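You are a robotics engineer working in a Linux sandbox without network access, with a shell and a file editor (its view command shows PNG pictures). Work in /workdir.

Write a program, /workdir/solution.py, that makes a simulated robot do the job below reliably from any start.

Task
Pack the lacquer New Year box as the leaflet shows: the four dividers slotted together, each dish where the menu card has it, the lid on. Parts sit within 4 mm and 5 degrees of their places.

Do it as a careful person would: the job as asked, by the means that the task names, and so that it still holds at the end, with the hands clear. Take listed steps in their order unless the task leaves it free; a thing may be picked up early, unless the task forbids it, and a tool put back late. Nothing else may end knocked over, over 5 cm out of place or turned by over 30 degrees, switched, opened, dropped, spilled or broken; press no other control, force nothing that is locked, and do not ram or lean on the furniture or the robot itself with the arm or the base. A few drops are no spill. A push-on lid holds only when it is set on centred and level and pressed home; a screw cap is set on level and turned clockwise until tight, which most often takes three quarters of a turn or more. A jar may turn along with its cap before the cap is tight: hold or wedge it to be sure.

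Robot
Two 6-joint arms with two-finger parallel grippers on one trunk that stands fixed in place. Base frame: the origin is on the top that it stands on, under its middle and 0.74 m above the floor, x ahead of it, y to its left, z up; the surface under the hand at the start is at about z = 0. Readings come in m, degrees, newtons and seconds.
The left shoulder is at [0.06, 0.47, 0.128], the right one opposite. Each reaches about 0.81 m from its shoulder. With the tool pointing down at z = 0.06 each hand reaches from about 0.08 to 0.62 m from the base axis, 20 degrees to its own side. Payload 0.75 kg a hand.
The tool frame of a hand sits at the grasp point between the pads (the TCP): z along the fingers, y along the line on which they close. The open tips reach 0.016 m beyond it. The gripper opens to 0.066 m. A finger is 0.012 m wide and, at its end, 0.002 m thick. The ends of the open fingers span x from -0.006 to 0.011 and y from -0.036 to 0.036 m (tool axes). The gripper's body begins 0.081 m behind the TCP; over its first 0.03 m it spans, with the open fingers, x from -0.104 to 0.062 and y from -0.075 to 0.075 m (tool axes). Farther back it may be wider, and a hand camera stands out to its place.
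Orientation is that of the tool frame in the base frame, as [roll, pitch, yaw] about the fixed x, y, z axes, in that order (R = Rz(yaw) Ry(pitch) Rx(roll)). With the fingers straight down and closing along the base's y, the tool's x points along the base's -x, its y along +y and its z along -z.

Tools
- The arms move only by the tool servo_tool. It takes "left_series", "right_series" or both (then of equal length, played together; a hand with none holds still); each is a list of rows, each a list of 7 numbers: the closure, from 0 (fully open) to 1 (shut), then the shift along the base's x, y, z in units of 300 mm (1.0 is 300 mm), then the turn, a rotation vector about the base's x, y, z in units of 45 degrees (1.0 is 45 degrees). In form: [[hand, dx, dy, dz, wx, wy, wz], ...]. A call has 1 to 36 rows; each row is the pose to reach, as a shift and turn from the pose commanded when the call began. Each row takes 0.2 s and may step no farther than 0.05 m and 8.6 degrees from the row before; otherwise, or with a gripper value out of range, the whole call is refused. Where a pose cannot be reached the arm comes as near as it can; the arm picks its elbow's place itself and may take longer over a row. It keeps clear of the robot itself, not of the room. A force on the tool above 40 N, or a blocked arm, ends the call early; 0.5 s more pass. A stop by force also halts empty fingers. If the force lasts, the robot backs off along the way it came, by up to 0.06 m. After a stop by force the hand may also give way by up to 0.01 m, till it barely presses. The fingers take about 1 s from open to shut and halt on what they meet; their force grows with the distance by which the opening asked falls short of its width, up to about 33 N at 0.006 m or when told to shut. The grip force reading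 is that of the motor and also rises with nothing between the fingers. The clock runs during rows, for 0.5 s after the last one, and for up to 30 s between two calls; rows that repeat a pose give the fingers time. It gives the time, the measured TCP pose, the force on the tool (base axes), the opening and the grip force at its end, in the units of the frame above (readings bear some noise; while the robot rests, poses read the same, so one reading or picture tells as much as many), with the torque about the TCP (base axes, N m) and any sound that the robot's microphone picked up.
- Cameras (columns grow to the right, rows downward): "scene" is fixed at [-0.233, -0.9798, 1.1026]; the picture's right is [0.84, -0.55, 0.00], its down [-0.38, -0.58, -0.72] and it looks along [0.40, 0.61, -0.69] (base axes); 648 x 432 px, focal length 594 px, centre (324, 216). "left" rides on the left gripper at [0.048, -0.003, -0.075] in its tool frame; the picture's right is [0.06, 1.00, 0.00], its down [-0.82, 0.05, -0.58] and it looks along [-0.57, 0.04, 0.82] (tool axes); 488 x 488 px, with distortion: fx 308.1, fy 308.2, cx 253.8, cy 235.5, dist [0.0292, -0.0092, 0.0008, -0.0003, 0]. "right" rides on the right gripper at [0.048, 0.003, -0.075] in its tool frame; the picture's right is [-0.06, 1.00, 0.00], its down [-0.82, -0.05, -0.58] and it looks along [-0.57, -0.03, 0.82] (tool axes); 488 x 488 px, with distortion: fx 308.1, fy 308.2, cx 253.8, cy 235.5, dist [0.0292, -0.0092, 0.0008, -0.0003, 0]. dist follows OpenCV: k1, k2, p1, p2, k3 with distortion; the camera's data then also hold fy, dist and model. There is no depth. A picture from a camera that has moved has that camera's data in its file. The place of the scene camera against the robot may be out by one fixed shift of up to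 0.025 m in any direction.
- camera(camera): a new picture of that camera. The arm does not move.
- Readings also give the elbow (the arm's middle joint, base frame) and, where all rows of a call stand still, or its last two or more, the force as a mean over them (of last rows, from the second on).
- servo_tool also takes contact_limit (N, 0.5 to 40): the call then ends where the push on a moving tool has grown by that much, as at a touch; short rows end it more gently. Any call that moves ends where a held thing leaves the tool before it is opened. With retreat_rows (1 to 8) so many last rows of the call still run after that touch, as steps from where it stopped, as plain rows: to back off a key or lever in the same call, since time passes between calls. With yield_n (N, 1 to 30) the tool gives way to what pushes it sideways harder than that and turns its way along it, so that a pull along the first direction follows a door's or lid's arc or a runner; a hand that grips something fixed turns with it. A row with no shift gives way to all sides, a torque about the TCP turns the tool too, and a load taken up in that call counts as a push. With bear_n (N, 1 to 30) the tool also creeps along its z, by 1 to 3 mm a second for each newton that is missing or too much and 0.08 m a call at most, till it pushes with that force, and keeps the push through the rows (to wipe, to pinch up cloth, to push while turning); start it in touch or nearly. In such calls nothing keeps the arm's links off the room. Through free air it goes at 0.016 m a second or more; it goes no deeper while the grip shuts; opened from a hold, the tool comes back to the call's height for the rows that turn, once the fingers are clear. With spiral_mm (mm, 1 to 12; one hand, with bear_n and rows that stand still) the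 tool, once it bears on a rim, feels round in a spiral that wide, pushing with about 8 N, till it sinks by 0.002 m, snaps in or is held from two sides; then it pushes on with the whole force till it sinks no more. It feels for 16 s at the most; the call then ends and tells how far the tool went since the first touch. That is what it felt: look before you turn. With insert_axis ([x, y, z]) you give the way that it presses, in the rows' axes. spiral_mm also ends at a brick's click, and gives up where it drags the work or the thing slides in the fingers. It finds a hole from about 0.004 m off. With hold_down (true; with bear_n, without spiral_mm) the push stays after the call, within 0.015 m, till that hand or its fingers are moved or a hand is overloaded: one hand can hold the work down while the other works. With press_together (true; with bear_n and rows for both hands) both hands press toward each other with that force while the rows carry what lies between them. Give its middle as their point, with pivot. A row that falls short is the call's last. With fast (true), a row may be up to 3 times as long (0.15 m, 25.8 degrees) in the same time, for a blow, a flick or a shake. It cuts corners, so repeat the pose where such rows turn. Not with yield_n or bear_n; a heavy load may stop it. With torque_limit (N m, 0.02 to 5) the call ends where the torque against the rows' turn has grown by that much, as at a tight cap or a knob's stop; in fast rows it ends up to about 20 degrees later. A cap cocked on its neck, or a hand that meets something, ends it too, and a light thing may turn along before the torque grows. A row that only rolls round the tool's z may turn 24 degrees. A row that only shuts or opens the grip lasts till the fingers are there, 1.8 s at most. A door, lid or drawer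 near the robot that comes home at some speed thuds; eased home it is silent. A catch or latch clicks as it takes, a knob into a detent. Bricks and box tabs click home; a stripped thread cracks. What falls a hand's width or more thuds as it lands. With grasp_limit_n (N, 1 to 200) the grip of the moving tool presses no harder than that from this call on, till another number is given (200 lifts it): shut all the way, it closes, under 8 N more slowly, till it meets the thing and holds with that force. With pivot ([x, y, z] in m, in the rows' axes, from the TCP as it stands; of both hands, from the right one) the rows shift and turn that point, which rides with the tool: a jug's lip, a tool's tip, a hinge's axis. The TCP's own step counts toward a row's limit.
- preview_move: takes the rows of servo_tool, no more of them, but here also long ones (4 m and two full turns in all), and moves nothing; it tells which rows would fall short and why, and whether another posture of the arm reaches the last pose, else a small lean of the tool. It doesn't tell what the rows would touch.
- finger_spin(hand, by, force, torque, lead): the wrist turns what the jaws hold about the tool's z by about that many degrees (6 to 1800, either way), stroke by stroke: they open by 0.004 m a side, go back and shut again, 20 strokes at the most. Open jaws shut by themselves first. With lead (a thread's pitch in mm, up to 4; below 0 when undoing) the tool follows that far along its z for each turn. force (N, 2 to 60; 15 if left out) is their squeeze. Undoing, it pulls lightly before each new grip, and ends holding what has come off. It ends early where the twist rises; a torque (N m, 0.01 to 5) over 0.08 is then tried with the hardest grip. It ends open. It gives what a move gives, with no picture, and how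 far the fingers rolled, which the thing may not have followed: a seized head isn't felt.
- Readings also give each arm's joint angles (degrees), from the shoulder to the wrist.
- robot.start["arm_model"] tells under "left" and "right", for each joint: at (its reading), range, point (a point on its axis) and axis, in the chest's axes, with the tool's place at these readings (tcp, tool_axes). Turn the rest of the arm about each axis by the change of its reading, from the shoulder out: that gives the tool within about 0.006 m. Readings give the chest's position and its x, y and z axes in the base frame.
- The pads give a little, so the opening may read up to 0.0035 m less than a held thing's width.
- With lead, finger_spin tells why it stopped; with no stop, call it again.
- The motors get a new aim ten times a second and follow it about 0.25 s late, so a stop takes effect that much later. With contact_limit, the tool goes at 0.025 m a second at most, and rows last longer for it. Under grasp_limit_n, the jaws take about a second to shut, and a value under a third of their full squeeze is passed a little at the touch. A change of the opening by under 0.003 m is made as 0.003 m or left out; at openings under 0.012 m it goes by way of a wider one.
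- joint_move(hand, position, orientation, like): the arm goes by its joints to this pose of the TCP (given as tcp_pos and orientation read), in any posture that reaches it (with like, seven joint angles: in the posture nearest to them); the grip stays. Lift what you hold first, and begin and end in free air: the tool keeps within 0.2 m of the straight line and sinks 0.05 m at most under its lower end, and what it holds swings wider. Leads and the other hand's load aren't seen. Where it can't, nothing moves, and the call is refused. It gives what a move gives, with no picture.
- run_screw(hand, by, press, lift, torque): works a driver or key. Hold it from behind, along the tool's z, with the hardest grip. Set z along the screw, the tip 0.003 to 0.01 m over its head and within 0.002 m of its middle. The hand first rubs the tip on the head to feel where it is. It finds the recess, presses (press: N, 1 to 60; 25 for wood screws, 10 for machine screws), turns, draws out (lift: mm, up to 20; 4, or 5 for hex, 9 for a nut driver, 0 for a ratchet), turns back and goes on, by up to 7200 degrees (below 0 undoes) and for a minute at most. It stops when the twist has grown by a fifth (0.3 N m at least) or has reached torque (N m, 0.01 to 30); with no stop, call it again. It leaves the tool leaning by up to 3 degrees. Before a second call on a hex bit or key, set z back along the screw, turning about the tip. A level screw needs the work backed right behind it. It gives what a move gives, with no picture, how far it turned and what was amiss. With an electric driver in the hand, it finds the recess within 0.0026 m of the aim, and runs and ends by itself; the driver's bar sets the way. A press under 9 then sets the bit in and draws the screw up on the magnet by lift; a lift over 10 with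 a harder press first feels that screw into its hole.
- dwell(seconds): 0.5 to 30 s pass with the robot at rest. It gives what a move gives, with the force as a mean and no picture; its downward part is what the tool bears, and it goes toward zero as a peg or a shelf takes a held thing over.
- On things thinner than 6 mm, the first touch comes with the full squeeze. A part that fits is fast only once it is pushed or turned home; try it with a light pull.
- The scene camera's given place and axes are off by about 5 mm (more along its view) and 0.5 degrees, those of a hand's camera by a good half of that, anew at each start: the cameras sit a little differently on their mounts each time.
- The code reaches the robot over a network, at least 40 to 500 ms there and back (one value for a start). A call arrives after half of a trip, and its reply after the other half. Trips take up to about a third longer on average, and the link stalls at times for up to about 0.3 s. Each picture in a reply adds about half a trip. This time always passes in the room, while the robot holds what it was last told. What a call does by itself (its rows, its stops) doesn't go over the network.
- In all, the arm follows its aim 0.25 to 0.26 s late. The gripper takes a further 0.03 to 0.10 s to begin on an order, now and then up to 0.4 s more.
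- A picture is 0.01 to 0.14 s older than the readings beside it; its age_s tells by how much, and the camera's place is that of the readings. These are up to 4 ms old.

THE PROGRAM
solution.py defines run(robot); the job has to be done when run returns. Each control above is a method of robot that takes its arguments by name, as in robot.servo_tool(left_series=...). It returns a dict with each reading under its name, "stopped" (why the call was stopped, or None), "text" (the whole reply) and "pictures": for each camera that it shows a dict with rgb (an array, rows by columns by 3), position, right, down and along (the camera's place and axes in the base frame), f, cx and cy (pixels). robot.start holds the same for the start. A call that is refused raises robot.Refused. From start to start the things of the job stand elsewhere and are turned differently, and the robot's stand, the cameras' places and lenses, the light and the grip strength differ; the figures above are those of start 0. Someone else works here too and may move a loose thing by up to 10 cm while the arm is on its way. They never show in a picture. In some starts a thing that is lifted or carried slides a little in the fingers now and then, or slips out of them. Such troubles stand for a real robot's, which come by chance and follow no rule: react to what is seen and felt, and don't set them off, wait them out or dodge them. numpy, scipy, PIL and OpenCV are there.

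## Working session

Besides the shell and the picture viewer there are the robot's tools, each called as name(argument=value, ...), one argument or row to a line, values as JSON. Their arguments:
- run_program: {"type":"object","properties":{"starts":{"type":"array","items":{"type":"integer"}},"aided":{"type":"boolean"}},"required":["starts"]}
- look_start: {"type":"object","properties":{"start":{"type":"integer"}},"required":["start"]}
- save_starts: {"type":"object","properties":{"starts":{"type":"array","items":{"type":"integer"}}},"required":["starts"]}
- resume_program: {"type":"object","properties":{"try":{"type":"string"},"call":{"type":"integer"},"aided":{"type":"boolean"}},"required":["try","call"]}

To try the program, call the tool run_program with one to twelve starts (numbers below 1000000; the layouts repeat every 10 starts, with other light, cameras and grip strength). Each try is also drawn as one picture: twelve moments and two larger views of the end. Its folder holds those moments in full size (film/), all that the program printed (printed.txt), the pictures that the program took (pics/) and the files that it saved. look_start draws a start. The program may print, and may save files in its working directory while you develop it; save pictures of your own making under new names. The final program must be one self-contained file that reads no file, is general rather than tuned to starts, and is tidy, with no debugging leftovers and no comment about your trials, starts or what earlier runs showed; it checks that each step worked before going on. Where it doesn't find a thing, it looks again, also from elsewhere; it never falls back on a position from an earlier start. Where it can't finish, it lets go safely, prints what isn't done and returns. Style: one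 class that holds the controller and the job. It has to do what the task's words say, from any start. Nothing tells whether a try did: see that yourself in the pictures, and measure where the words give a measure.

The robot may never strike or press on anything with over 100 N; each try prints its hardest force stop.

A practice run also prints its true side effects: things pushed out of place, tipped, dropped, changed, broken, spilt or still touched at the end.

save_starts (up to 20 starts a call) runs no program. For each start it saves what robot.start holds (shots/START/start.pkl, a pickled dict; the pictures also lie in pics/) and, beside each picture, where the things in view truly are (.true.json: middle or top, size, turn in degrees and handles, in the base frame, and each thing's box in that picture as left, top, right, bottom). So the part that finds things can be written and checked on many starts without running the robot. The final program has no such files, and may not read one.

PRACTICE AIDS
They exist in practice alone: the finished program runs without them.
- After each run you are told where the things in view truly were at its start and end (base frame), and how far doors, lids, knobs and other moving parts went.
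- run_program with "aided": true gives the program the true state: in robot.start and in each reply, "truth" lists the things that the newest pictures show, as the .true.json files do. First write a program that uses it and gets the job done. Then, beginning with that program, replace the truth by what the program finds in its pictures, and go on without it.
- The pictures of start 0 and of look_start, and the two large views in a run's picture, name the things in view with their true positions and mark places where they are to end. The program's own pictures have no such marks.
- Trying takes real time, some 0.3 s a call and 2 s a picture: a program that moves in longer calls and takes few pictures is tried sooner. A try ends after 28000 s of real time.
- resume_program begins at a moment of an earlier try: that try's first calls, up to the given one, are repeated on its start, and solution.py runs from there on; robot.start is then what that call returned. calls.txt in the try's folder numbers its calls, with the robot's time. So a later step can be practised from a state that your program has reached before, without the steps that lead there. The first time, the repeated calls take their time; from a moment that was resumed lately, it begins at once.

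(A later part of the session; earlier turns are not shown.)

```bash
cd /workdir; cat src/a_geom.py src/b_vision.py
```

```text
"""Packs the lacquer New Year box: four dividers, nine dishes as on the menu card, the lid.

The arms' readings are some degrees off, so each arm first calibrates itself on its own pictures
of the box and the lid. Every part is then measured from close by before it is gripped or set down.
"""
from contextlib import suppress
from itertools import product
from types import SimpleNamespace as Record

import cv2
import numpy as np
from scipy.optimize import linear_sum_assignment
from scipy.spatial.transform import Rotation

HANDS = ("left", "right")
JOINTS = [0, 1, 3, 4, 5, 6]
OPEN, TIP = 0.066, 0.016
ROW_UNITS = np.array([0.3] * 3 + [np.pi / 4] * 3)
MOUNTS = {"left": [0.048, -0.003, -0.075, -0.48941, -0.46269, 1.45936],
          "right": [0.048, 0.003, -0.075, -0.46869, -0.49862, 1.57512]}
SIGHT = np.array([-0.4, 0, 0.917])
ERROR_SPREAD = np.r_[np.radians([1, 1, 1, 4, 4, 4]), 0.002, 0.002, 0.004, [0.005] * 3, [0.006] * 3, [0.008] * 3]
# Outline of a finger as its own camera sees it: tool axes, y counted from the pad.
FINGER = np.array([[9.4, -0.1, 14.6], [0.3, -0.2, 15.4], [-27.8, 7.4, -62.5], [-27.8, 97.4, -62.5],
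                   [18.4, 80.6, -29.5], [18.4, 20.6, -29.5], [9.2, 1.3, 16.9]]) * 1e-3

BOX_HALF, BOX_INNER, BOX_TOP, BOX_STRIPE, BOX_FLOOR = 0.106, 0.1006, 0.052, 0.043, 0.006
LID_LINE, LID_TOP, KNOB_TOP, LID_SEAT = 0.0955, 0.0138, 0.036, 0.046
DISH_RADIUS, DISH_INNER, DISH_RIM = 0.023, 0.0205, 0.034
DIVIDER = np.array([0.004, 0.199, 0.024])
SLOT, CELL, RACK_FLOOR = 0.0334, 0.0672, 0.005
RACK = {-0.045: "gold", -0.015: "gold", 0.015: "black", 0.045: "black"}
SEATS = [(SLOT, 0, BOX_FLOOR, 0), (-SLOT, 0, BOX_FLOOR, 0), (0, SLOT, BOX_FLOOR, 90), (0, -SLOT, BOX_FLOOR, 90)]
CELLS = [(row * CELL, column * CELL, BOX_FLOOR) for row in (1, 0, -1) for column in (1, 0, -1)]
ORDER = (2, 1, 0, 5, 4, 3, 8, 7, 6)
DIVIDER_GRIP, DISH_GRIP, KNOB_GRIP = 0.0032, 0.0447, 0.031
# Grips on a divider that the arm's own foot forces off its middle: distance from the middle, outward lean.
OFF_CENTRE = ((0.015, 15), (0.03, 20), (0.045, 15), (0.045, 30), (0.055, 15), (0.055, 30), (0.062, 30), (0.069, 15),
              (0.069, 30), (0.076, 15), (0.076, 30), (0.083, 15))
# Ways to shift and turn a part that rests on an edge of its seat: x, y, yaw.
WIGGLES = ((0, 0.0015, 1), (0, -0.0015, -1), (0.0015, 0.001, 0), (-0.0015, -0.001, 0), (0, -0.002, 2), (0, 0.002, -2))
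# Views over the dishes' side of the table: the point looked at; yaw, pitch, roll and distance.
TABLE_VIEWS = (
    ((0.25, 0.03), (-100, 15, 0, 0.28)), ((0.25, 0.15), (-50, 20, 0, 0.3)), ((0.4, 0.15), (0, 15, 0, 0.3)),
    ((0.44, 0.05), (-45, 5, 8, 0.25)), ((0.25, 0.17), (-130, 25, 0, 0.24)), ((0.2, 0.3), (0, 30, 0, 0.32)),
    ((0.4, 0.3), (0, 30, 0, 0.32)), ((0.15, 0.05), (0, 15, 0, 0.32)), ((0.2, 0.05), (-90, 15, 0, 0.32)),
    ((0.25, 0.35), (-135, 30, 0, 0.32)), ((0.5, 0.25), (-135, 30, 0, 0.32)), ((0.55, -0.05), (-45, 15, 0, 0.32)))
TRIES = 6
PLANAR = [0.003, 0.003, 0.0004, 0.002, 0.002, 0.02]
OUTWARD = np.array([[0, 1, 0], [-1, 0, 0], [0, -1, 0], [1, 0, 0]])
# A dish from above: the colours of its rim, of the shaded ring inside that, and of the food.
DISHES = {
    "bean": [226, 226, 220, 92, 93, 87, 61, 60, 58],
    "chestnut": [106, 127, 181, 47, 51, 67, 186, 163, 70],
    "fish cake": [114, 165, 106, 52, 71, 42, 184, 135, 146],
    "kelp": [211, 196, 88, 100, 88, 31, 100, 101, 73],
    "lotus root": [216, 155, 92, 174, 139, 108, 209, 197, 169],
    "omelette": [147, 112, 157, 103, 81, 59, 230, 218, 130],
    "pea": [216, 182, 186, 107, 90, 70, 106, 153, 63],
    "prawn": [95, 174, 168, 48, 86, 77, 144, 153, 128],
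    "roe": [178, 173, 161, 122, 73, 55, 168, 80, 48],
}
# Its disc on the menu card: the colours of the ring and of the spot, in percent of the card's.
DISCS = {
    "bean": [108, 110, 114, 26, 25, 28],
    "chestnut": [29, 40, 78, 101, 77, 27],
    "fish cake": [33, 64, 40, 108, 58, 80],
    "kelp": [112, 101, 35, 31, 34, 30],
    "lotus root": [103, 58, 31, 109, 109, 100],
    "omelette": [51, 38, 73, 109, 97, 42],
    "pea": [109, 75, 92, 51, 80, 36],
    "prawn": [29, 78, 86, 110, 57, 39],
    "roe": [72, 79, 84, 114, 46, 32],
}


class Trouble(Exception):
    """A step that could not be done."""


# ---------------------------------------------------------------- poses and kinematics

def pose(rotation, position):
    T = np.eye(4)
    T[:3, :3], T[:3, 3] = rotation, position
    return T


def twist(x):
    return pose(cv2.Rodrigues(np.array(x[3:6], float))[0], x[:3])


def untwist(T):
    return np.r_[T[:3, 3], cv2.Rodrigues(T[:3, :3].copy())[0].ravel()]


def inverse(T):
    return pose(T[:3, :3].T, -T[:3, :3].T @ T[:3, 3])


def apply(T, points):
    return np.asarray(points) @ T[:3, :3].T + T[:3, 3]


def flat(x=0.0, y=0.0, z=0.0, yaw=0.0):
    return twist([x, y, z, 0, 0, np.radians(yaw)])


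def heading(T):
    return np.degrees(np.arctan2(-T[0, 1], T[1, 1]))


def wrap(angle):
    return (angle + 180) % 360 - 180


def level(T, z=0.0):
    return flat(T[0, 3], T[1, 3], z, heading(T))


def hand_pose(position, yaw=0.0, pitch=0.0, roll=0.0):
    """Fingers down; at yaw 0 they close along y and the camera looks ahead."""
    turn = Rotation.from_euler("ZYX", [yaw, pitch, roll], degrees=True).as_matrix()
    return pose(turn @ np.diag([-1.0, 1.0, -1.0]), position)


def gap(A, B):
    """Shift and rotation vector from A to B in base axes."""
    return np.r_[B[:3, 3] - A[:3, 3], Rotation.from_matrix(B[:3, :3] @ A[:3, :3].T).as_rotvec()]


def apart(A, B):
    return np.linalg.norm(A[:2, 3] - B[:2, 3])


def pinch(point, yaw, pitch, depth):
    """The hand's pose with the middle of the pads at point and the tips that much deeper."""
    return hand_pose(point, yaw, pitch) @ flat(-0.004, 0, depth - TIP)


def dish_pinch(dish, yaw, lean):
    return pinch(dish[:3, 3] + [0, 0, DISH_RIM - 0.007], yaw, lean, 0.008)


def knob_pinch(lid):
    return pinch(apply(lid, [0, 0, KNOB_TOP - 0.008]), heading(lid) + 45, 0, 0.01)


def along(divider):
    """The hand's yaw, of the two along a divider, that suits the wrist better."""
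    return min((heading(divider) + 90, heading(divider) - 90), key=lambda yaw: abs(wrap(yaw - 30)))


def hand_outline(width):
    """Points on the fingers' outer edges, on the camera and under the gripper's body."""
    fingers = [[x, side * (width / 2 + 0.002 + 0.42 * h), TIP - h] for h in np.arange(0, 0.08, 0.003)
               for x in (-0.36 * h, 0.0045, 0.0095 + 0.2 * h) for side in (1, -1)]
    body = [[x, y, -0.081] for x in np.linspace(-0.104, 0.062, 12) for y in np.linspace(-0.075, 0.075, 7)]
    return np.array(fingers + body + [[x, y, -0.1 + 0.58 * x] for x in (0.05, 0.07) for y in (-0.025, 0, 0.025)])


def make_arm(start, name):
    model, chest = start["arm_model"][name], np.array(start["chest position"])
    axes = np.array(model["axis"], float)[JOINTS]
    axes /= np.linalg.norm(axes, axis=1)[:, None]
    points = np.array(model["point"])[JOINTS] + chest
    screws = np.zeros((6, 4, 4))
    for screw, axis, point in zip(screws, axes, points):
        screw[:3, :3], screw[:3, 3] = np.cross(np.eye(3), axis), -np.cross(axis, point)
    tool = pose(Rotation.from_matrix(np.array(model["tool_axes"]).T).as_matrix(), np.array(model["tcp"]) + chest)
    arm = Record(
        name=name, home=np.radians(model["at"])[JOINTS], limits=np.radians(model["range"])[JOINTS],
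        axes=axes, points=points, screws=screws, tool=tool, closure=0.0, held=None, span=0.0, taken=None,
        errors=np.zeros(18), calibrated=False,
        lag=np.r_[0, 0, 0.008, np.zeros(9), np.radians([0, -0.85, -0.3, -0.8, -0.4, 0]),
                  np.radians([0.13, 0.95, 0.45, 0.12, 0.2, 0.15])],
        lag_cov=np.diag(np.r_[[0.003] * 3, np.radians([1.0] * 3 + [0.1] * 6 + [0.3] * 6),
                              np.radians([0.05, 0.2, 0.12, 0.05, 0.06, 0.06])] ** 2))
    arm.offsets, arm.mount, arm.base = arm_errors(arm, arm.errors)
    return arm


def arm_errors(arm, x):
    """Joint offsets, camera mount and the stand's misplacement, from their 18 numbers."""
    foot = flat(*arm.points[0, :2])
    return x[:6], twist(x[6:12]) @ twist(MOUNTS[arm.name]), foot @ twist(x[12:18]) @ inverse(foot)


def chain(arm, q):
    """Tool pose, joint axes and points on them, for one or many postures."""
    angle = (np.asarray(q) - arm.home)[..., None, None]
    steps = np.eye(4) + np.sin(angle) * arm.screws + (1 - np.cos(angle)) * (arm.screws @ arm.screws)
    frames = [steps[..., 0, :, :]]
    for joint in range(1, 6):
        frames.append(frames[-1] @ steps[..., joint, :, :])
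    frames = np.stack(frames, -3)
    axes = (frames[..., :3, :3] @ arm.axes[..., None])[..., 0]
    points = (frames[..., :3, :3] @ arm.points[..., None])[..., 0] + frames[..., :3, 3]
    return frames[..., 5, :, :] @ arm.tool, axes, points


def jacobian(T, axes, points):
    return np.vstack([np.cross(axes, T[:3, 3] - points).T, axes.T])


def tool_pose(arm, q=None):
    return arm.base @ chain(arm, (arm.q if q is None else q) + arm.offsets)[0]


def posture(arm, goal, seed):
    """Joint readings at which the tool truly is at goal, or None."""
    q, goal = seed.copy(), inverse(arm.base) @ goal
    for _ in range(40):
        state = chain(arm, q + arm.offsets)
        miss = gap(state[0], goal)
        if abs(miss).max() < 1e-6:
            return q
        J = jacobian(*state)
        step = np.linalg.solve(J.T @ J + 1e-6 * np.eye(6), J.T @ miss)
        q += step * min(1, 0.4 / abs(step).max())
    return None


def reach(arm, goal, margin=3.0):
    """A posture for goal that keeps clear of the joints' limits and of the stretched elbow, or None."""
    for seed in (arm.q, arm.home):
        q = posture(arm, goal, seed)
        if q is not None:
            q[5] = (q[5] + np.pi) % (2 * np.pi) - np.pi
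            room = np.degrees(np.minimum(q - arm.limits[:, 0], arm.limits[:, 1] - q))
            if room.min() > margin and np.degrees(q[2]) > 15 + 2 * margin:
                return q
    return None


def route(arm, goal, end, shares):
    """Postures on the straight way to goal; a held thing only turns about the vertical through its middle."""
    here, centre = tool_pose(arm), np.zeros(3) if arm.held is None else arm.held[:3, 3]
    wound = np.degrees((end - arm.q)[[0, 5]] @ arm.axes[[0, 5], 2])
    turn = wound + wrap(heading(goal) - heading(here) - wound)
    rest = gap(here, flat(yaw=-turn) @ goal)[3:]
    for t in shares:
        middle = arm.q + t * (end - arm.q)
        T = tool_pose(arm, middle) if arm.held is None else flat(yaw=t * turn) @ twist(np.r_[0, 0, 0, t * rest]) @ here
        T[:3, 3] = (1 - t) * apply(here, centre) + t * apply(goal, centre) - T[:3, :3] @ centre
        q = posture(arm, T, middle)
        yield middle if q is None else q


def lag_matrix(arm, q):
    """How the command leads the joints: by a fixed offset of the tool, a drift and gravity's pull."""
    T, axes, points = chain(arm, q)
    lever = (np.cross((points[4] + T[:3, 3]) / 2 - points, [0, 0, -1.0]) * axes).sum(1) / 0.3
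    frame = np.eye(6)
    frame[3:, 3:] = T[:3, :3]
    return np.hstack([-np.linalg.solve(jacobian(T, axes, points), frame), np.eye(6), np.diag(lever)])


# ---------------------------------------------------------------- pictures

def make_view(picture, arm):
    """A hand camera's picture with its lens, its pose and the part that the fingers leave free."""
    rgb = cv2.GaussianBlur(np.asarray(picture["rgb"], np.float32), (0, 0), 0.6)
    red, green, blue = rgb.transpose(2, 0, 1)
    view = Record(
        rgb=rgb, red=red - (green + blue) / 2, redness=(red - np.maximum(green, blue)) / (red + 25),
        yellow=np.minimum(red, green) - blue,
        focal=np.array([picture["f"], picture.get("fy", picture["f"])]),
        centre=np.array([picture["cx"], picture["cy"]]), lens=picture.get("dist", np.zeros(5)),
        q=arm.q.copy(), tool=tool_pose(arm), T=tool_pose(arm) @ arm.mount, free=np.ones(red.shape, np.uint8))
    for side in (1, -1):
        outline = apply(inverse(arm.mount), (FINGER + [0, arm.width / 2, 0]) * [1, side, 1])
        cv2.fillPoly(view.free, [project(view, outline).round().astype(np.int32)], 0)
    view.free = cv2.erode(view.free, np.ones((9, 9) if arm.calibrated else (25, 25), np.uint8))
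    return view


def project(view, points):
    depth = np.maximum(points[..., 2], 1e-3)
    x, y = points[..., 0] / depth, points[..., 1] / depth
    r2 = np.minimum(x * x + y * y, 2.0)
    k1, k2, p1, p2, k3 = view.lens
    scale = 1 + r2 * (k1 + r2 * (k2 + r2 * k3))
    bent = [x * scale + 2 * p1 * x * y + p2 * (r2 + 2 * x * x), y * scale + p1 * (r2 + 2 * y * y) + 2 * p2 * x * y]
    return np.stack(bent, -1) * view.focal + view.centre


def sample(image, pixels):
    pixels = np.clip(pixels, -1e4, 1e4).astype(np.float32)
    return cv2.remap(image, pixels[..., 0], pixels[..., 1], cv2.INTER_CUBIC, borderMode=cv2.BORDER_REPLICATE)


def is_free(view, pixels):
    rows, columns = view.free.shape
    u, v = np.moveaxis(np.round(np.clip(pixels, -1e4, 1e4)).astype(int), -1, 0)
    inside = (u >= 2) & (u < columns - 2) & (v >= 2) & (v < rows - 2)
    return inside & (view.free[np.clip(v, 0, rows - 1), np.clip(u, 0, columns - 1)] > 0)


def lookup(view, image, points):
    """The image's values at a grid of base-frame points, and which of them are in sight."""
    local = apply(inverse(view.T), points)
    pixels = project(view, local)
    return sample(image, pixels), is_free(view, pixels) & (local[..., 2] > 0.02)


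def grid(half, cell):
    axis = np.arange(-round(half / cell), round(half / cell) + 1) * cell
    return np.stack([*np.meshgrid(axis, axis, indexing="ij"), np.zeros((len(axis),) * 2)], -1)


def best_match(score, places, cell, half, template, yaws, border):
    """The level pose at which template(x, y) fits the overhead map best, and how well."""
    best, inner = (-np.inf, None), (slice(round(border / cell), -round(border / cell)),) * 2
    for yaw in yaws:
        x, y, _ = np.moveaxis(apply(flat(yaw=-yaw), grid(half, cell)), -1, 0)
        weights = template(x, y).astype(np.float32)
        match = cv2.filter2D(score.astype(np.float32), -1, weights, borderType=cv2.BORDER_CONSTANT)[inner]
        index = np.unravel_index(match.argmax(), match.shape)
        if match[index] / abs(weights).sum() > best[0]:
            best = (match[index] / abs(weights).sum(), flat(*places[inner][index][:2], 0, yaw))
    return best


def edge(points, tangents, image, kind, least, sigma):
    """Model points on an edge: kind is +1 or -1 for a step, 0 for any colour step, 2 for a thin line."""
    return Record(points=points, tangents=tangents, image=image, kind=kind, least=least, sigma=sigma)


def segment(a, b, count):
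    a, b = np.array(a, float), np.array(b, float)
    along = (np.arange(count) + 0.5)[:, None] / count
    return a + along * (b - a), np.tile((b - a) / np.linalg.norm(b - a), (count, 1))


def square(half, z, cut=0.004):
    """The four sides of a square, in the order of OUTWARD."""
    return [segment(out * half + np.cross(out, [0, 0, half - cut]) + [0, 0, z],
                    out * half - np.cross(out, [0, 0, half - cut]) + [0, 0, z], 30) for out in OUTWARD]


def trace(view, line, T, span):
    """Searches across a model edge, span pixels either way, for its place in the picture."""
    local = apply(T, line.points)
    pixels = project(view, local)
    along = project(view, local + 1e-3 * line.tangents @ T[:3, :3].T) - pixels
    normals = along[:, ::-1] * [1, -1] / (np.linalg.norm(along, axis=1)[:, None] + 1e-12)
    steps = np.arange(-span - 3, span + 3.1, 0.5)
    probes = pixels[:, None] + normals[:, None] * steps[:, None]
    profile, free = sample(line.image, probes), is_free(view, probes)
    free, steps = free[:, 10:] & free[:, :-10], steps[5:-5]
    if line.kind == 2:
        strength = (profile[:, 5:-5] + (profile[:, 4:-6] + profile[:, 6:-4]) / 2
                    - profile[:, 10:] - profile[:, :-10]) / 2
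    else:
        strength = profile[:, 7:-3] - profile[:, 3:-7]
        strength = strength * line.kind if line.kind else np.linalg.norm(strength, axis=2)
    strength = strength * free
    peak = np.clip((strength * (1 - 0.3 * (steps / span) ** 2)).argmax(1), 1, len(steps) - 2)
    index = np.arange(len(peak))
    before, top, after = (strength[index, peak + k] for k in (-1, 0, 1))
    offset = steps[peak] + 0.25 * np.clip((before - after) / np.minimum(before - 2 * top + after, -1e-6), -2, 2)
    visible = (local[:, 2] > 0.02) & free[:, len(steps) // 2]
    found = visible & (top > line.least) & (top >= np.maximum(before, after))
    return pixels + normals * offset[:, None], normals, found & free[index, peak - 1] & free[index, peak + 1], visible


def fit(view, guess, model, spread, spans):
    """Fits a model's edges to the picture; spread says how far the pose may leave the guess."""
    start, x, spread = inverse(view.T) @ guess, np.zeros(6), np.array(spread, float)
    for span in spans:
        T, parts, visible = start @ twist(x), [], 0
        for line in model(view, inverse(T)[:3, 3], span):
            pixels, normals, found, shown = trace(view, line, T, span)
            count, visible = found.sum(), visible + shown.sum()
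            parts.append((line.points[found], normals[found], pixels[found],
                          np.full(count, 1 / (line.sigma * np.sqrt(1 + count / 2.5))),
                          np.full(count, max(1.5 * line.sigma, 0.4, span / 4))))
        if sum(len(part[0]) for part in parts) < 6:
            return Record(pose=guess, count=0, share=0.0)
        points, normals, pixels, weights, slack = (np.concatenate(column) for column in zip(*parts))
        for _ in range(4):
            T = start @ twist(x)
            misses = [((project(view, apply(T @ twist(d), points)) - pixels) * normals).sum(1)
                      for d in np.eye(7, 6, -1) * 1e-6]
            miss = misses[0]
            weight = weights / np.sqrt(1 + (miss / slack) ** 2) ** (1.5 if span < 4 else 1)
            A = (np.array(misses[1:]) - miss).T / 1e-6 * weight[:, None]
            x = x - np.linalg.solve(A.T @ A + np.diag(spread ** -2.0), A.T @ (miss * weight) + x / spread ** 2)
    good = abs(miss) < 2 * slack
    basis, root = np.linalg.qr(A)
    return Record(pose=view.T @ start @ twist(x), count=int(good.sum()), share=good.sum() / max(visible, 1),
                  q=view.q, local=T, root=root, rest=basis.T @ (miss * weight), pixels=pixels[good])


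# ---------------------------------------------------------------- the things

def box_edges(view, eye, span):
    if span > 3:
        return [edge(*side, view.redness, 1, 0.2, 0.8) for side in square(BOX_INNER, BOX_TOP)]
    lines = [edge(*side, view.red, 1, 15, 0.4) for side in square(BOX_INNER, BOX_TOP)]
    for out, rim, stripe in zip(OUTWARD, square(BOX_HALF, BOX_TOP), square(BOX_HALF, BOX_STRIPE)):
        if eye @ out < BOX_HALF - 0.002:
            lines.append(edge(*rim, view.rgb, 0, 25, 0.35))
        elif eye @ out - BOX_HALF > 0.35 * (eye[2] - BOX_TOP):
            lines.append(edge(*stripe, view.yellow, 2, 8, 0.4))
    return lines


def lid_edges(view, eye, span):
    return [edge(*side, view.yellow, 2, 4, 0.2) for side in square(LID_LINE, LID_TOP, 0.008)]


def spot_box(view, centre, half):
    """Rough pose of the box: a red square at the height of its rim."""
    places = grid(half, 0.005) + [centre[0], centre[1], BOX_TOP]
    redness, seen = lookup(view, view.redness, places)

    def template(x, y):
        size = np.maximum(abs(x), abs(y))
        return (size < 0.098) * np.where(size > 0.07, 1.0, 0.3) - 0.7 * ((size > 0.106) & (size < 0.13))

    return best_match(np.clip((redness - 0.2) / 0.1, -1, 1) * seen, places, 0.005, 0.18, template,
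                      range(-45, 45, 5), 0.05)


def spot_lid(view, centre, half, z=0.0):
    """Rough pose of the lid: its gold line, with the red knob in the middle."""
    places = grid(half, 0.003) + [centre[0], centre[1], z + LID_TOP]
    ridge = view.yellow - cv2.medianBlur(np.clip(view.yellow + 64, 0, 255).astype(np.uint8), 9) + 64.0
    thin, seen = lookup(view, cv2.dilate(np.clip(ridge / 15 - 0.3, 0, 1), np.ones((5, 5))), places)
    dark = np.clip(1.5 - lookup(view, view.yellow, places)[0] / 15, -1, 1)
    knob = cv2.dilate(cv2.blur(np.float32(lookup(view, view.redness, places + [0, 0, 0.022])[0] > 0.25), (5, 5)),
                      np.ones((7, 7)))
    thin = cv2.GaussianBlur(thin * seen * (cv2.blur(dark, (9, 9)) > -0.3), (0, 0), 1.0)
    best = (0.0, None)
    for yaw in np.arange(-45, 45, 3.0):
        x, y, _ = np.moveaxis(apply(flat(yaw=-yaw), grid(0.145, 0.003)), -1, 0)
        weights = np.float32(abs(np.maximum(abs(x), abs(y)) - LID_LINE) < 0.003)
        match = cv2.filter2D(thin, -1, weights / weights.sum(), borderType=cv2.BORDER_CONSTANT) * knob
        index = np.unravel_index(match.argmax(), match.shape)
        if match[index] > best[0]:
            best = (match[index], flat(*places[index][:2], z, yaw))
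    return best


def spot_dishes(view, frame, half, least):
    """The dishes that stand on the frame's plane, around its origin: circles of the right size and colours."""
    cell = 0.001
    places = apply(frame, grid(half + 0.026, cell) + [0, 0, DISH_RIM])
    image, seen = lookup(view, np.log(view.rgb + 30), places)
    dx, dy = cv2.Scharr(image, -1, 0, 1) / 32, cv2.Scharr(image, -1, 1, 0) / 32
    tensor = [(dx * dx).sum(2), 2 * (dx * dy).sum(2), (dy * dy).sum(2)]
    scale = cv2.erode(np.uint8(seen), np.ones((3, 3))) / (tensor[0] + tensor[2] + 0.04 ** 2)
    x, y, _ = np.moveaxis(grid(0.026, cell), -1, 0)
    radius = np.hypot(x, y) + 1e-9
    ring = sum(np.exp(-((radius - r) / 0.001) ** 2) for r in (DISH_INNER, DISH_RADIUS))
    shapes = (x * x - y * y) / radius ** 2, 2 * x * y / radius ** 2
    score = sum(cv2.filter2D(np.float32(part * scale), -1, np.float32(shape * ring / ring.sum()))
                for part, shape in zip((tensor[0] - tensor[2], tensor[1]), shapes))[26:-26, 26:-26]
    dishes = []
    for i, j in np.argwhere(((score == cv2.dilate(score, np.ones((41, 41)))) & (score > least))[1:-1, 1:-1]) + 1:
        a, b, c = np.array([score[i - 1:i + 2, j], score[i, j - 1:j + 2]]).T
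        T = frame @ flat(*(np.array([i, j]) - len(score) // 2 + (a - c) / (2 * (a - 2 * b + c) - 1e-9)) * cell)
        kinds = dish_kinds(view, T)
        if kinds is not None and kinds.min() < 7:
            dishes.append(Record(pose=T, score=score[i, j], kinds=kinds))
    return dishes


def bearing(view, T):
    """A dish seen at T, as a sighting that tells only the direction to the middle of its rim."""
    local, rim = inverse(view.T) @ T, np.array([0, 0, DISH_RIM])
    ray = rim - inverse(local)[:3, 3]
    across = np.cross(np.eye(3), ray / np.linalg.norm(ray)) / 0.0007
    root = np.vstack([across @ np.hstack([np.eye(3), -np.cross(np.eye(3), rim)]), np.zeros((3, 6))])
    return Record(q=view.q, local=local, root=root, rest=np.zeros(6))


def dish_kinds(view, T):
    """How unlike each kind of dish the thing at T looks, or None if too little of it is in sight."""
    angle = np.linspace(0, 2 * np.pi, 48, endpoint=False)
    zones = ([0.021, 0.022], [0.017, 0.0183, 0.0195], np.sqrt(np.linspace(0.06, 0.94, 8)) * 0.015)
    colours = []
    for radii in zones:
        x, y = np.outer(radii, np.cos(angle)), np.outer(radii, np.sin(angle))
        values, seen = lookup(view, view.rgb, apply(T, np.stack([x, y, 0 * x + DISH_RIM], -1)))
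        if seen.mean() < 0.7:
            return None
        colours.append(np.log(np.maximum(values[seen], 0) + 20).mean(0))
    difference = np.array(colours) - np.log(np.reshape(list(DISHES.values()), (-1, 3, 3)) + 20)
    lightness = difference.mean(2, keepdims=True)
    exposure = lightness.mean(1, keepdims=True)
    parts = (difference - lightness) / 0.1, (lightness - exposure) / 0.25, exposure / 0.35
    return np.sqrt(sum((part ** 2).sum((1, 2)) for part in parts))


def read_menu(view, y):
    """The dishes' names, row by row from the card's top left, or None; the card stands about at y."""
    for depth in (0.6, 0.64, 0.56, 0.69):
        down, right, _ = np.moveaxis(grid(0.24, 0.002), -1, 0)
        image, seen = lookup(view, view.rgb, np.stack([depth - 0.45 * down, y - right, 0.1 - 0.89 * down], -1))
        image, radius = np.log(np.maximum(image, 0) + 20), np.linalg.norm(grid(0.024, 0.002), axis=2)

        def mean(values, low, high):
            kernel = np.float32((radius >= low) & (radius < high))
            return cv2.filter2D(np.float32(values), -1, kernel / kernel.sum())

        ring, card = mean(image, 0.01, 0.0155), mean(image, 0.0205, 0.0245)
        uneven = (mean(image ** 2, 0.01, 0.0155) - ring ** 2).sum(2) + 5 * (1 - mean(seen, 0, 0.0245))
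        colours = np.dstack([ring - card, mean(image, 0, 0.005) - card])
        spots = []
        for disc in DISCS.values():
            unlike = ((colours - np.log(np.array(disc) / 100)) ** 2).sum(2) + 3 * uneven
            spots.append([*np.unravel_index(unlike.argmin(), unlike.shape), unlike.min()])
        spots = np.array(spots)
        rows = np.argsort(spots[:, 0]).reshape(3, 3)
        order = np.concatenate([row[np.argsort(spots[row, 1])] for row in rows])
        lattice = np.array([[1, row, column, row * column] for row in range(3) for column in range(3)])
        steps = np.linalg.lstsq(lattice, spots[order, :2], rcond=None)[0]
        if spots[:, 2].max() < 0.5 and abs(lattice @ steps - spots[order, :2]).max() < 3 and steps[1, 0] > 20:
            return [list(DISCS)[k] for k in order]
    return None


def divider_edges(colour):
    """The model of a divider's top face; the divider stands along y with its foot at the origin."""
    x, y, z = DIVIDER * [0.5, 0.5, 1]

    def model(view, eye, span):
        image = view.rgb[..., 1] if colour == "gold" else -view.rgb[..., 0]
        return [edge(*segment([side * x, side * (end - 1) * y / 2, z], [side * x, side * (end + 1) * y / 2, z], 20),
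                     image, 1, 8, 0.4) for side in (1, -1) for end in (1, -1)]

    return model


def divider_outline(view, eye, span):
    """The model of a black divider in the box: the far edge of its top, against the red."""
    side = -np.sign(eye[0])
    x, y, z = DIVIDER * [0.5 * side, 0.5 * side, 1]
    return [edge(*segment([x, (end - 1) * y / 2, z], [x, (end + 1) * y / 2, z], 20), -view.redness, 1, 0.08, 0.4)
            for end in (1, -1)]


def lengthwise(view, T, colour, span):
    """How far a divider lies along its length from T, by its ends and a gold one's slots; and how clearly."""
    step = 0.00025
    y = np.arange(-0.11 - span, 0.11 + span, step)
    points = np.stack(np.broadcast_arrays(np.array([-0.001, 0, 0.001])[:, None], y, DIVIDER[2]), -1)
    profile, seen = lookup(view, np.log(view.rgb + 30), apply(T, points))
    profile, seen = profile.mean(0), seen.all(0)
    shifts = np.arange(-span, span, step)

    def mean(centre, width):
        index = np.round((shifts + centre - y[0]) / step).astype(int)[:, None] + np.arange(-width, width + 1)
        return np.where(seen[index].all(1)[:, None], profile[index].mean(1), np.nan)

    score = np.zeros(len(shifts))
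    for end in (DIVIDER[1] / 2, -DIVIDER[1] / 2):
        jump = mean(end + 0.001 * np.sign(end), 4) - mean(end - 0.001 * np.sign(end), 4)
        score += np.nan_to_num(np.sqrt(np.maximum(jump[:, 2] if colour == "gold" else jump.mean(1), 0)))
    for slot in (SLOT, -SLOT) if colour == "gold" else ():
        dip = np.minimum(mean(slot - 0.0065, 6), mean(slot + 0.0065, 6)) - mean(slot, 14)
        score += np.nan_to_num(np.sqrt(np.maximum(dip[:, 1], 0)))
    return shifts[score.argmax()], score.max()


def spot_dividers(view, near, half, yaws, slots, squares):
    """Rough pose of a row of dividers, light or dark against the rack; slots maps their places to their colours."""
    places = grid(half + 0.13, 0.002) + [near[0], near[1], RACK_FLOOR + DIVIDER[2]]
    green, seen = lookup(view, np.log(view.rgb[..., 1] + 20) * 44, places)
    ridge = np.clip((green - cv2.medianBlur(np.uint8(np.clip(green, 0, 255)), 15)) / 10, -1, 1)
    for T in squares:
        seen &= abs(apply(inverse(T), places)[..., :2]).max(-1) > BOX_HALF + 0.012

    def template(x, y):
        gold = abs(y) < 0.065
        black = -1.0 * (abs(y) < 0.1) - 1.0 * (abs(abs(y) - 0.09) < 0.01) + 2.0 * (abs(abs(y) - 0.109) < 0.007)
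        return sum((abs(x - at) < 0.0025) * (gold if colour == "gold" else black) for at, colour in slots.items())

    return best_match(ridge * seen, places, 0.002, 0.13, template, yaws, 0.13)
```

```bash
cd /workdir; sed -n 1,380p src/c_ctl.py
```

```text
class Packer:
    """The controller of both arms and the job."""

    def __init__(self, robot):
        self.robot = robot
        self.arms = {name: make_arm(robot.start, name) for name in HANDS}
        self.left, self.right = self.arms["left"], self.arms["right"]
        self.read(robot.start)
        for arm in self.arms.values():
            arm.command = arm.q.copy()
        self.box = self.lid = self.rack = self.menu = None
        self.dividers, self.dishes, self.packed, self.covered = 0, {}, {}, False

    def work(self):
        """Does the steps in the leaflet's order; if one cannot be done, says what is left."""
        steps = [("find the box and the lid", self.survey_right), ("read the menu card", self.survey_menu)]
        steps += [("fit divider %d" % (number + 1), self.pack_divider, number) for number in range(len(SEATS))]
        steps += [("fill cell %d of the menu card" % (cell + 1), self.pack_dish, cell) for cell in ORDER]
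        steps += [("check the dishes", self.check_dishes), ("put the lid on", self.put_lid)]
        del steps[:self.skip]  # dev
        try:
            while steps:
                self.attempt(*steps[0][1:])
                self.mark(steps[0][0])  # dev
                del steps[0]
        except (Trouble, self.robot.Refused) as trouble:
            print("Stopped: %s. Not done: %s." % (trouble, ", ".join(step[0] for step in steps)))
        for arm in self.arms.values():
            with suppress(Trouble, self.robot.Refused):
                self.park(arm)

    def attempt(self, step, *what):
        """Does a step; after trouble it frees the hands and begins that step anew."""
        for left in reversed(range(TRIES)):
            try:
                return step(*what)
            except (Trouble, self.robot.Refused) as trouble:
                self.note("TROUBLE", trouble)
                for arm in self.arms.values():
                    self.let_go(arm)
                if not left:
                    raise trouble

    def let_go(self, arm):
        """Puts a thing that is held in the air back where it was taken, and brings the empty hand up."""
        with suppress(Trouble):
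            if arm.held is not None and arm.taken is not None:
                self.travel(arm, flat(z=0.035) @ arm.taken)
                self.approach(arm, arm.taken, 0.03, 0.018, 0.003)
                self.lower(arm, arm.taken, 0.014, -0.002)
        with suppress(Trouble):
            if arm.held is not None or tool_pose(arm)[2, 3] < 0.11:
                self.release(arm)

    # ------------------------------------------------------------ moving

    def read(self, reply):
        """Takes over the readings; the tool's pose refines the rounded joint angles."""
        weights = np.array([1e4] * 3 + [1500.0] * 3)
        for name, arm in self.arms.items():
            q = np.radians(reply[name + "_joint angles"])[JOINTS]
            turn = Rotation.from_euler("xyz", reply[name + "_orientation"], degrees=True).as_matrix()
            state = chain(arm, q)
            J = jacobian(*state) * weights[:, None]
            miss = gap(state[0], pose(turn, reply[name + "_tcp_pos"])) * weights
            arm.q = q + np.linalg.solve(J.T @ J + 1500 ** 2 * np.eye(6), J.T @ miss)
            arm.width = reply[name + "_width"]

    def send(self, arm, commands, **options):
        """Plays joint commands as rows. False if the arm fell short of them."""
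        rows = [arm.command]
        for command in commands:
            step, last = gap(*chain(arm, [rows[-1], command])[0]), rows[-1]
            parts = int(max(np.linalg.norm(step[:3]) / 0.045, np.linalg.norm(step[3:]) / 0.135)) + 1
            rows += [last + (command - last) * (part + 1) / parts for part in range(parts)]
        for first in range(0, len(rows) - 1, 36):
            base, *poses = chain(arm, rows[first:first + 37])[0]
            series = [[float(arm.closure), *(gap(base, T) / ROW_UNITS).tolist()] for T in poses]
            reply = self.robot.servo_tool(**{arm.name + "_series": series}, **options)
            self.read(reply)
            arm.command = rows[first + len(poses)].copy()
            short = reply["stopped"] or "out of reach" in reply["text"]
            if short:
                arm.command = arm.q + lag_matrix(arm, arm.q) @ arm.lag[:18]
                arm.lag_cov[:6, :6] += np.diag([0.01] * 3 + [0.03] * 3) ** 2
            if arm.held is not None and ("left the tool" in reply["text"] or arm.width < arm.span / 2):
                arm.held = None
                raise Trouble("a part slipped out of the %s hand" % arm.name)
            if reply["stopped"]:
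                raise Trouble("the %s arm met something" % arm.name)
            if short:
                return False
        return True

    def move(self, arm, goal, step=0.04, free=True):
        """Goes straight to goal, leading each joint by its friction; in free air it learns that lead."""
        end, start, here = reach(arm, goal, 1.5), arm.q.copy(), tool_pose(arm)
        if end is None:
            raise Trouble("a pose is out of the %s arm's reach" % arm.name)
        shift = goal[:3, 3] - here[:3, 3]
        count = int(1.4 * max(np.linalg.norm(shift) / step, abs(end - start).max() / (3 * step))) + 1
        slack = arm.command - arm.q - lag_matrix(arm, arm.q) @ arm.lag[:18]
        commands, sides, q = [], np.zeros(6), start
        shares = np.linspace(0, 1, count + 1)[1:]
        for ahead in route(arm, goal, end, shares ** 2 * (3 - 2 * shares)):
            moving = abs(ahead - q) > np.radians(0.03)
            sides, q = np.where(moving, np.sign(ahead - q), sides), np.where(moving, ahead, q)
            commands.append(q + lag_matrix(arm, q) @ arm.lag[:18] + np.where(sides, sides * arm.lag[18:], slack))
        if self.send(arm, commands + commands[-1:]) and free:
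            self.learn(arm, sides, start)
        return gap(tool_pose(arm), goal)

    def learn(self, arm, sides, start):
        """Kalman update of the lead from the joints that were driven in the last move."""
        travel = np.linalg.norm(arm.q - start)
        arm.lag_cov += np.diag(np.r_[np.zeros(6), [np.radians(0.06) ** 2 + (0.003 * travel) ** 2] * 6,
                                     np.zeros(6), [np.radians(0.015) ** 2] * 6])
        H = np.hstack([lag_matrix(arm, arm.q), np.diag(sides)])[sides != 0]
        miss = (arm.command - arm.q)[sides != 0] - H @ arm.lag
        noise = np.radians(0.08 + 0.1 * min(travel, 1.0)) ** 2 + (0.3 * miss) ** 2
        gain = arm.lag_cov @ H.T @ np.linalg.inv(H @ arm.lag_cov @ H.T + np.diag(noise))
        arm.lag = arm.lag + gain @ miss
        arm.lag[18:] = np.maximum(arm.lag[18:], 0)
        arm.lag_cov = arm.lag_cov - gain @ H @ arm.lag_cov

    def settle(self, arm, goal, within, step=0.04):
        """Moves, then corrects until the tool is at goal; a degree counts as 1.5 mm."""
        for _ in range(4):
            miss = self.move(arm, goal, step)
            if max(np.linalg.norm(miss[:3]), 0.086 * np.linalg.norm(miss[3:])) < within:
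                break
        self.note("settle", _, miss * 1e3)
        if np.linalg.norm(miss[:3]) > 0.006:
            raise Trouble("the %s hand did not get to its place" % arm.name)

    def approach(self, arm, goal, top, bottom, within, radius=0.0):
        """Comes down toward goal in short steps through free air, and again until it keeps to the vertical."""
        for _ in range(4):
            for height in np.linspace(top, bottom, 4):
                miss = self.move(arm, flat(z=height) @ goal, 0.008)
                if miss[2] < -0.008:
                    raise Trouble("something is in the way of the %s hand" % arm.name)
            self.note("approach", miss * 1e3)
            if np.linalg.norm(miss[:2]) + radius * abs(miss[5]) < within and abs(miss[2]) < 0.0015:
                return

    def lower(self, arm, goal, top, bottom):
        """Lowers the held thing from top to bottom above goal or until it rests; gives the height that it came to."""
        arm.taken = None
        for height in [*np.arange(top, bottom + 0.002, -0.004), bottom]:
            miss = self.move(arm, flat(z=height) @ goal, 0.004, free=False)
            if miss[2] < -0.003:
                break
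        self.note("lower", height, miss * 1e3)
        return height - miss[2]

    def press_home(self, arm, goal, top, bottom):
        """Lowers the held thing into its seat; if it rests on an edge, feels around for the way in."""
        middle = goal @ arm.held
        height = self.lower(arm, goal, top, bottom - 0.004)
        for x, y, yaw in WIGGLES:
            if height < bottom + 0.003:
                break
            height = self.lower(arm, middle @ flat(x, y, 0, yaw) @ inverse(arm.held), height + 0.003, bottom - 0.004)

    def is_clear(self, arm, goal):
        """Whether the arm can come down to goal without meeting the robot itself, with a little room to spare."""
        inward = arm.points[0, :2] - goal[:2, 3]
        q = reach(arm, flat(*0.003 * inward / np.linalg.norm(inward)) @ goal)
        if q is None:
            return False
        base, middle, last = chain(arm, [arm.command, (arm.q + q) / 2, q + lag_matrix(arm, q) @ arm.lag[:18]])[0]
        rows = [[arm.closure, *(gap(base, T) / ROW_UNITS).tolist()]
                for T in (flat(z=0.06) @ middle, flat(z=0.1) @ last, last)]
        return "short" not in self.robot.preview_move(**{arm.name + "_series": rows})["text"]

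    def fingers(self, arm, width, force=200):
        arm.closure = float(np.clip(1 - width / OPEN, 0, 1))
        self.send(arm, [arm.command] * 2, grasp_limit_n=force)

    def hold(self, arm, T, span, force=200):
        """Shuts the fingers on the thing at T, which is span wide and gets centred between them."""
        taken = tool_pose(arm)
        self.fingers(arm, 0, force)
        self.note("width", arm.width)
        if abs(arm.width - span) > 0.0015 + 0.03 * span:
            raise Trouble("the %s hand missed its grip" % arm.name)
        arm.held, arm.span, arm.taken = inverse(taken) @ T, span, taken
        up = arm.held[:3, 2]
        arm.held[1, 3] = -up[1] * (0.01 - arm.held[2, 3]) / up[2]

    def release(self, arm):
        """Eases off, opens the fingers a little and draws them back along their length."""
        if arm.held is not None:
            self.move(arm, flat(z=-0.001) @ tool_pose(arm), free=False)
        arm.held = None
        if arm.closure == 1:
            self.fingers(arm, max(arm.width + 0.0075, 0.015))
        for back, step in ((0.02, 0.01), (0.035, 0.04)):
            goal = tool_pose(arm) @ flat(z=-back)
            self.move(arm, self.above(arm, goal, goal[2, 3]), step)

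    def above(self, arm, T, height):
        """T raised to height, and drawn in toward the shoulder as far as the reach asks."""
        inward = arm.points[0, :2] - T[:2, 3]
        for back in np.arange(0, 0.1, 0.01):
            raised = flat(*back * inward / np.linalg.norm(inward), height - T[2, 3]) @ T
            if reach(arm, raised) is not None:
                break
        return raised

    def travel(self, arm, goal, height=0.12):
        """Rises to height if lower, crosses over, and comes down to goal."""
        here = tool_pose(arm)
        if here[2, 3] < height - 0.01:
            self.move(arm, self.above(arm, here, height))
        if goal[2, 3] < height - 0.01:
            self.move(arm, self.above(arm, goal, height))
        self.move(arm, goal)

    # ------------------------------------------------------------ looking and calibrating

    def look(self, arm):
        return make_view(self.robot.camera(camera=arm.name)["pictures"][arm.name], arm)

    def viewpoint(self, arm, target, yaw, pitch, roll, distance):
        """The nearest safe pose to the wanted one from which the camera has target in sight, or None."""
        for change in (0, 10, -10, 20, -20, -30, -40):
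            for further in (0, 0.04, -0.04, 0.08, 0.14):
                T = hand_pose([0, 0, 0], yaw, pitch + change, roll)
                T[:3, 3] = target - T[:3, :3] @ (SIGHT * (distance + further) + MOUNTS[arm.name][:3])
                around = np.linalg.norm(T[:2, 3] - arm.points[0, :2])
                if (T[2, 3] > 0.12 and T[0, 3] < 0.43 and around > 0.16 and np.linalg.norm(T[:2, 3]) > 0.2
                        and reach(arm, T, 8) is not None):
                    return T
        return None

    def find_square(self, view, thing, near=None):
        """Pose of the box or the lid in this view, or None; near is where it last was."""
        spot, model = (spot_box, box_edges) if thing == "box" else (spot_lid, lid_edges)
        score, guess = spot(view, *(((0.35, -0.2), 0.5) if near is None else (near[:2, 3], 0.27)))
        if score < 0.2:
            return None
        found = fit(view, guess, model, [0.02] * 3 + [0.08] * 3, (30, 18, 10, 6, 3, 2, 2))
        return found if found.count > 45 and found.share > 0.45 else None

    def calibrate(self, arm, sightings):
        """Finds the arm's errors and the things' places that explain the sightings, and each one's misfit."""
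        names = sorted({name for name, _ in sightings})
        places = {name: level(tool_pose(arm, found.q) @ arm.mount @ found.local) for name, found in sightings}
        postures, size = np.array([found.q for _, found in sightings]), 6 * len(sightings)
        spread = np.r_[ERROR_SPREAD, [0.3] * 3 * len(names)]

        def things(x):
            return {name: places[name] @ flat(a, b, 0, np.degrees(c))
                    for name, (a, b, c) in zip(names, x[18:].reshape(-1, 3))}

        def misfit(x):
            offsets, mount, base = arm_errors(arm, x)
            cameras, at = base @ chain(arm, postures + offsets)[0] @ mount, things(x)
            seen = [found.root @ untwist(inverse(camera @ found.local) @ at[name]) + found.rest
                    for camera, (name, found) in zip(cameras, sightings)]
            return np.concatenate(seen + [x / spread])

        x = np.r_[arm.errors, np.zeros(3 * len(names))]
        for tolerance in (1e3, 30, 10, 5, 5, 5):
            miss = misfit(x)
            J = np.array([misfit(x + d) - miss for d in np.eye(len(x)) * 1e-6]).T / 1e-6
            misfits = np.linalg.norm(miss[:size].reshape(-1, 6), axis=1)
            weights = np.r_[np.repeat(1 / np.sqrt(1 + (misfits / tolerance) ** 2), 6), np.ones(len(miss) - size)]
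            x = x - np.linalg.lstsq(J * weights[:, None], miss * weights, rcond=None)[0]
        arm.errors = x[:18]
        arm.offsets, arm.mount, arm.base = arm_errors(arm, x)
        shift = self.box @ inverse(things(x)["box"]) if arm is self.left else np.eye(4)
        arm.base = shift @ arm.base
        return {name: shift @ T for name, T in things(x).items()}, misfits

    def inspect(self, arm, target, angles):
        """A picture of target from (yaw, pitch, roll, distance), or None if there is no such viewpoint."""
        goal = self.viewpoint(arm, np.r_[target[:2], 0.03], *angles)
        if goal is None:
            return None
        self.travel(arm, goal)
        if arm.closure:
            self.fingers(arm, OPEN)
        return self.look(arm)

    def park(self, arm):
        goal = hand_pose([0.25, 0.35, 0.22] if arm is self.left else [0.3, -0.38, 0.2])
        if apart(tool_pose(arm), goal) > 0.02:
            self.travel(arm, goal)

    def make_way(self, arm):
        self.park(self.left if arm is self.right else self.right)

    def survey_right(self):
        """Finds the box and the lid, and calibrates the right arm on them."""
        arm, sightings, things = self.right, [], {}
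        self.make_way(arm)
        for thing, searches, angles in (
                ("box", [(0.35, -0.17), (0.35, -0.35), (0.33, 0.0)],
                 [(100, 25, 0, 0.24), (130, 5, -10, 0.24), (50, -5, 12, 0.24), (-40, 15, -10, 0.22)]),
                ("lid", [(0.45, -0.45), (0.35, -0.55), (0.45, -0.25)],
                 [(65, 15, 10, 0.22), (45, 0, -12, 0.2), (0, 25, 0, 0.2), (-35, 0, 12, 0.22), (-65, 10, -8, 0.22)])):
            pending = [(place, (yaw, 12, 0, 0.3)) for yaw in (0, 45, -30) for place in searches]
            while pending:
                place, angle = pending.pop(0)
                view = self.inspect(arm, things[thing][:2, 3] if place is None else place, angle)
                found = view and self.find_square(view, thing, things.get(thing))
                if found:
                    if thing not in things:
                        pending = [(None, angle) for angle in angles]
                    sightings.append((thing, found))
                    things, misfits = self.calibrate(arm, sightings)
                    arm.calibrated = len(sightings) >= 4
            if thing not in things:
                raise Trouble("the %s was not found" % thing)
        self.note("right", misfits.round(1))
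        if (misfits < 8).sum() < 6:
            raise Trouble("the right arm could not be calibrated")
        self.box, self.lid = things["box"], things["lid"]

    def survey_menu(self):
        for aside in (0.02, 0.08, -0.04, 0.15, -0.1, 0.25):
            for x, z, pitch in ((0.35, 0.16, -20), (0.39, 0.18, -25)):
                self.travel(self.right, hand_pose([x, self.lid[1, 3] + aside, z], 0, pitch))
                self.menu = read_menu(self.look(self.right), self.lid[1, 3] + aside)
                if self.menu:
                    return
        raise Trouble("the menu card could not be read")

    def track(self, view, thing):
        """Checks the place of the box or the lid in a view and updates it; False if it is not seen there."""
        model = box_edges if thing == "box" else lid_edges
        found = fit(view, getattr(self, thing), model, PLANAR, (6, 3, 2, 2))
        self.note("track", thing, found.count, found.share, untwist(inverse(getattr(self, thing)) @ found.pose)[[0, 1, 5]] * 1e3)
        if found.count < 30 or found.share < 0.5:
            return False
        setattr(self, thing, level(found.pose))
        return True

    def locate(self, thing):
        """A picture of the box or the lid from above; searches for it if it is not where it was."""
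        self.make_way(self.right)
        for yaw, pitch, distance in ((45, 5, 0.24), (0, 12, 0.3), (90, 15, 0.28), (45, 5, 0.26)):
            near = getattr(self, thing)
            view = self.inspect(self.right, near[:2, 3], (heading(near) + yaw, pitch, 0, distance))
            if view and self.track(view, thing):
                return view
            found = view and self.find_square(view, thing, near)
            if found:
                self.note("MOVED", thing, untwist(inverse(near) @ found.pose) * 1e3)
                setattr(self, thing, level(found.pose))
        raise Trouble("the %s was lost from sight" % thing)

    # ------------------------------------------------------------ the dividers

    def find_rack(self, slots):
        """Looks for the row of dividers that are still in the rack."""
        for place, yaw in (((0.23, -0.41), 90), ((0.23, -0.33), 50), ((0.25, -0.52), 90), ((0.23, -0.41), 0)):
            view = self.inspect(self.right, place, (yaw, 20, 0, 0.28))
            if view:
                score, rack = spot_dividers(view, place, 0.2, range(-180, 180, 3), slots, (self.box, self.lid))
                self.note("rack", score, rack[:2, 3], heading(rack))
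                if score > 0.33:
                    return rack
        raise Trouble("the dividers were not found")

    def find_divider(self, slots):
        """Measures, from straight above, the first of the dividers that are left in the rack."""
        arm, (at, colour) = self.right, next(iter(slots.items()))
        guess, self.rack = (self.find_rack(slots) if self.rack is None else self.rack) @ flat(at, 0, RACK_FLOOR), None
        above = hand_pose([0, 0, 0], along(guess), 28)
        above[:3, 3] = guess[:3, 3] + [0, 0, 0.235] - above[:3, :3] @ arm.mount[:3, 3]
        self.travel(arm, above)
        self.fingers(arm, OPEN)
        view, model = self.look(arm), divider_edges(colour)
        found = fit(view, guess, model, [0.004, 0.001, 0.0002, 0.002, 0.002, 0.05], (8, 5, 3))
```

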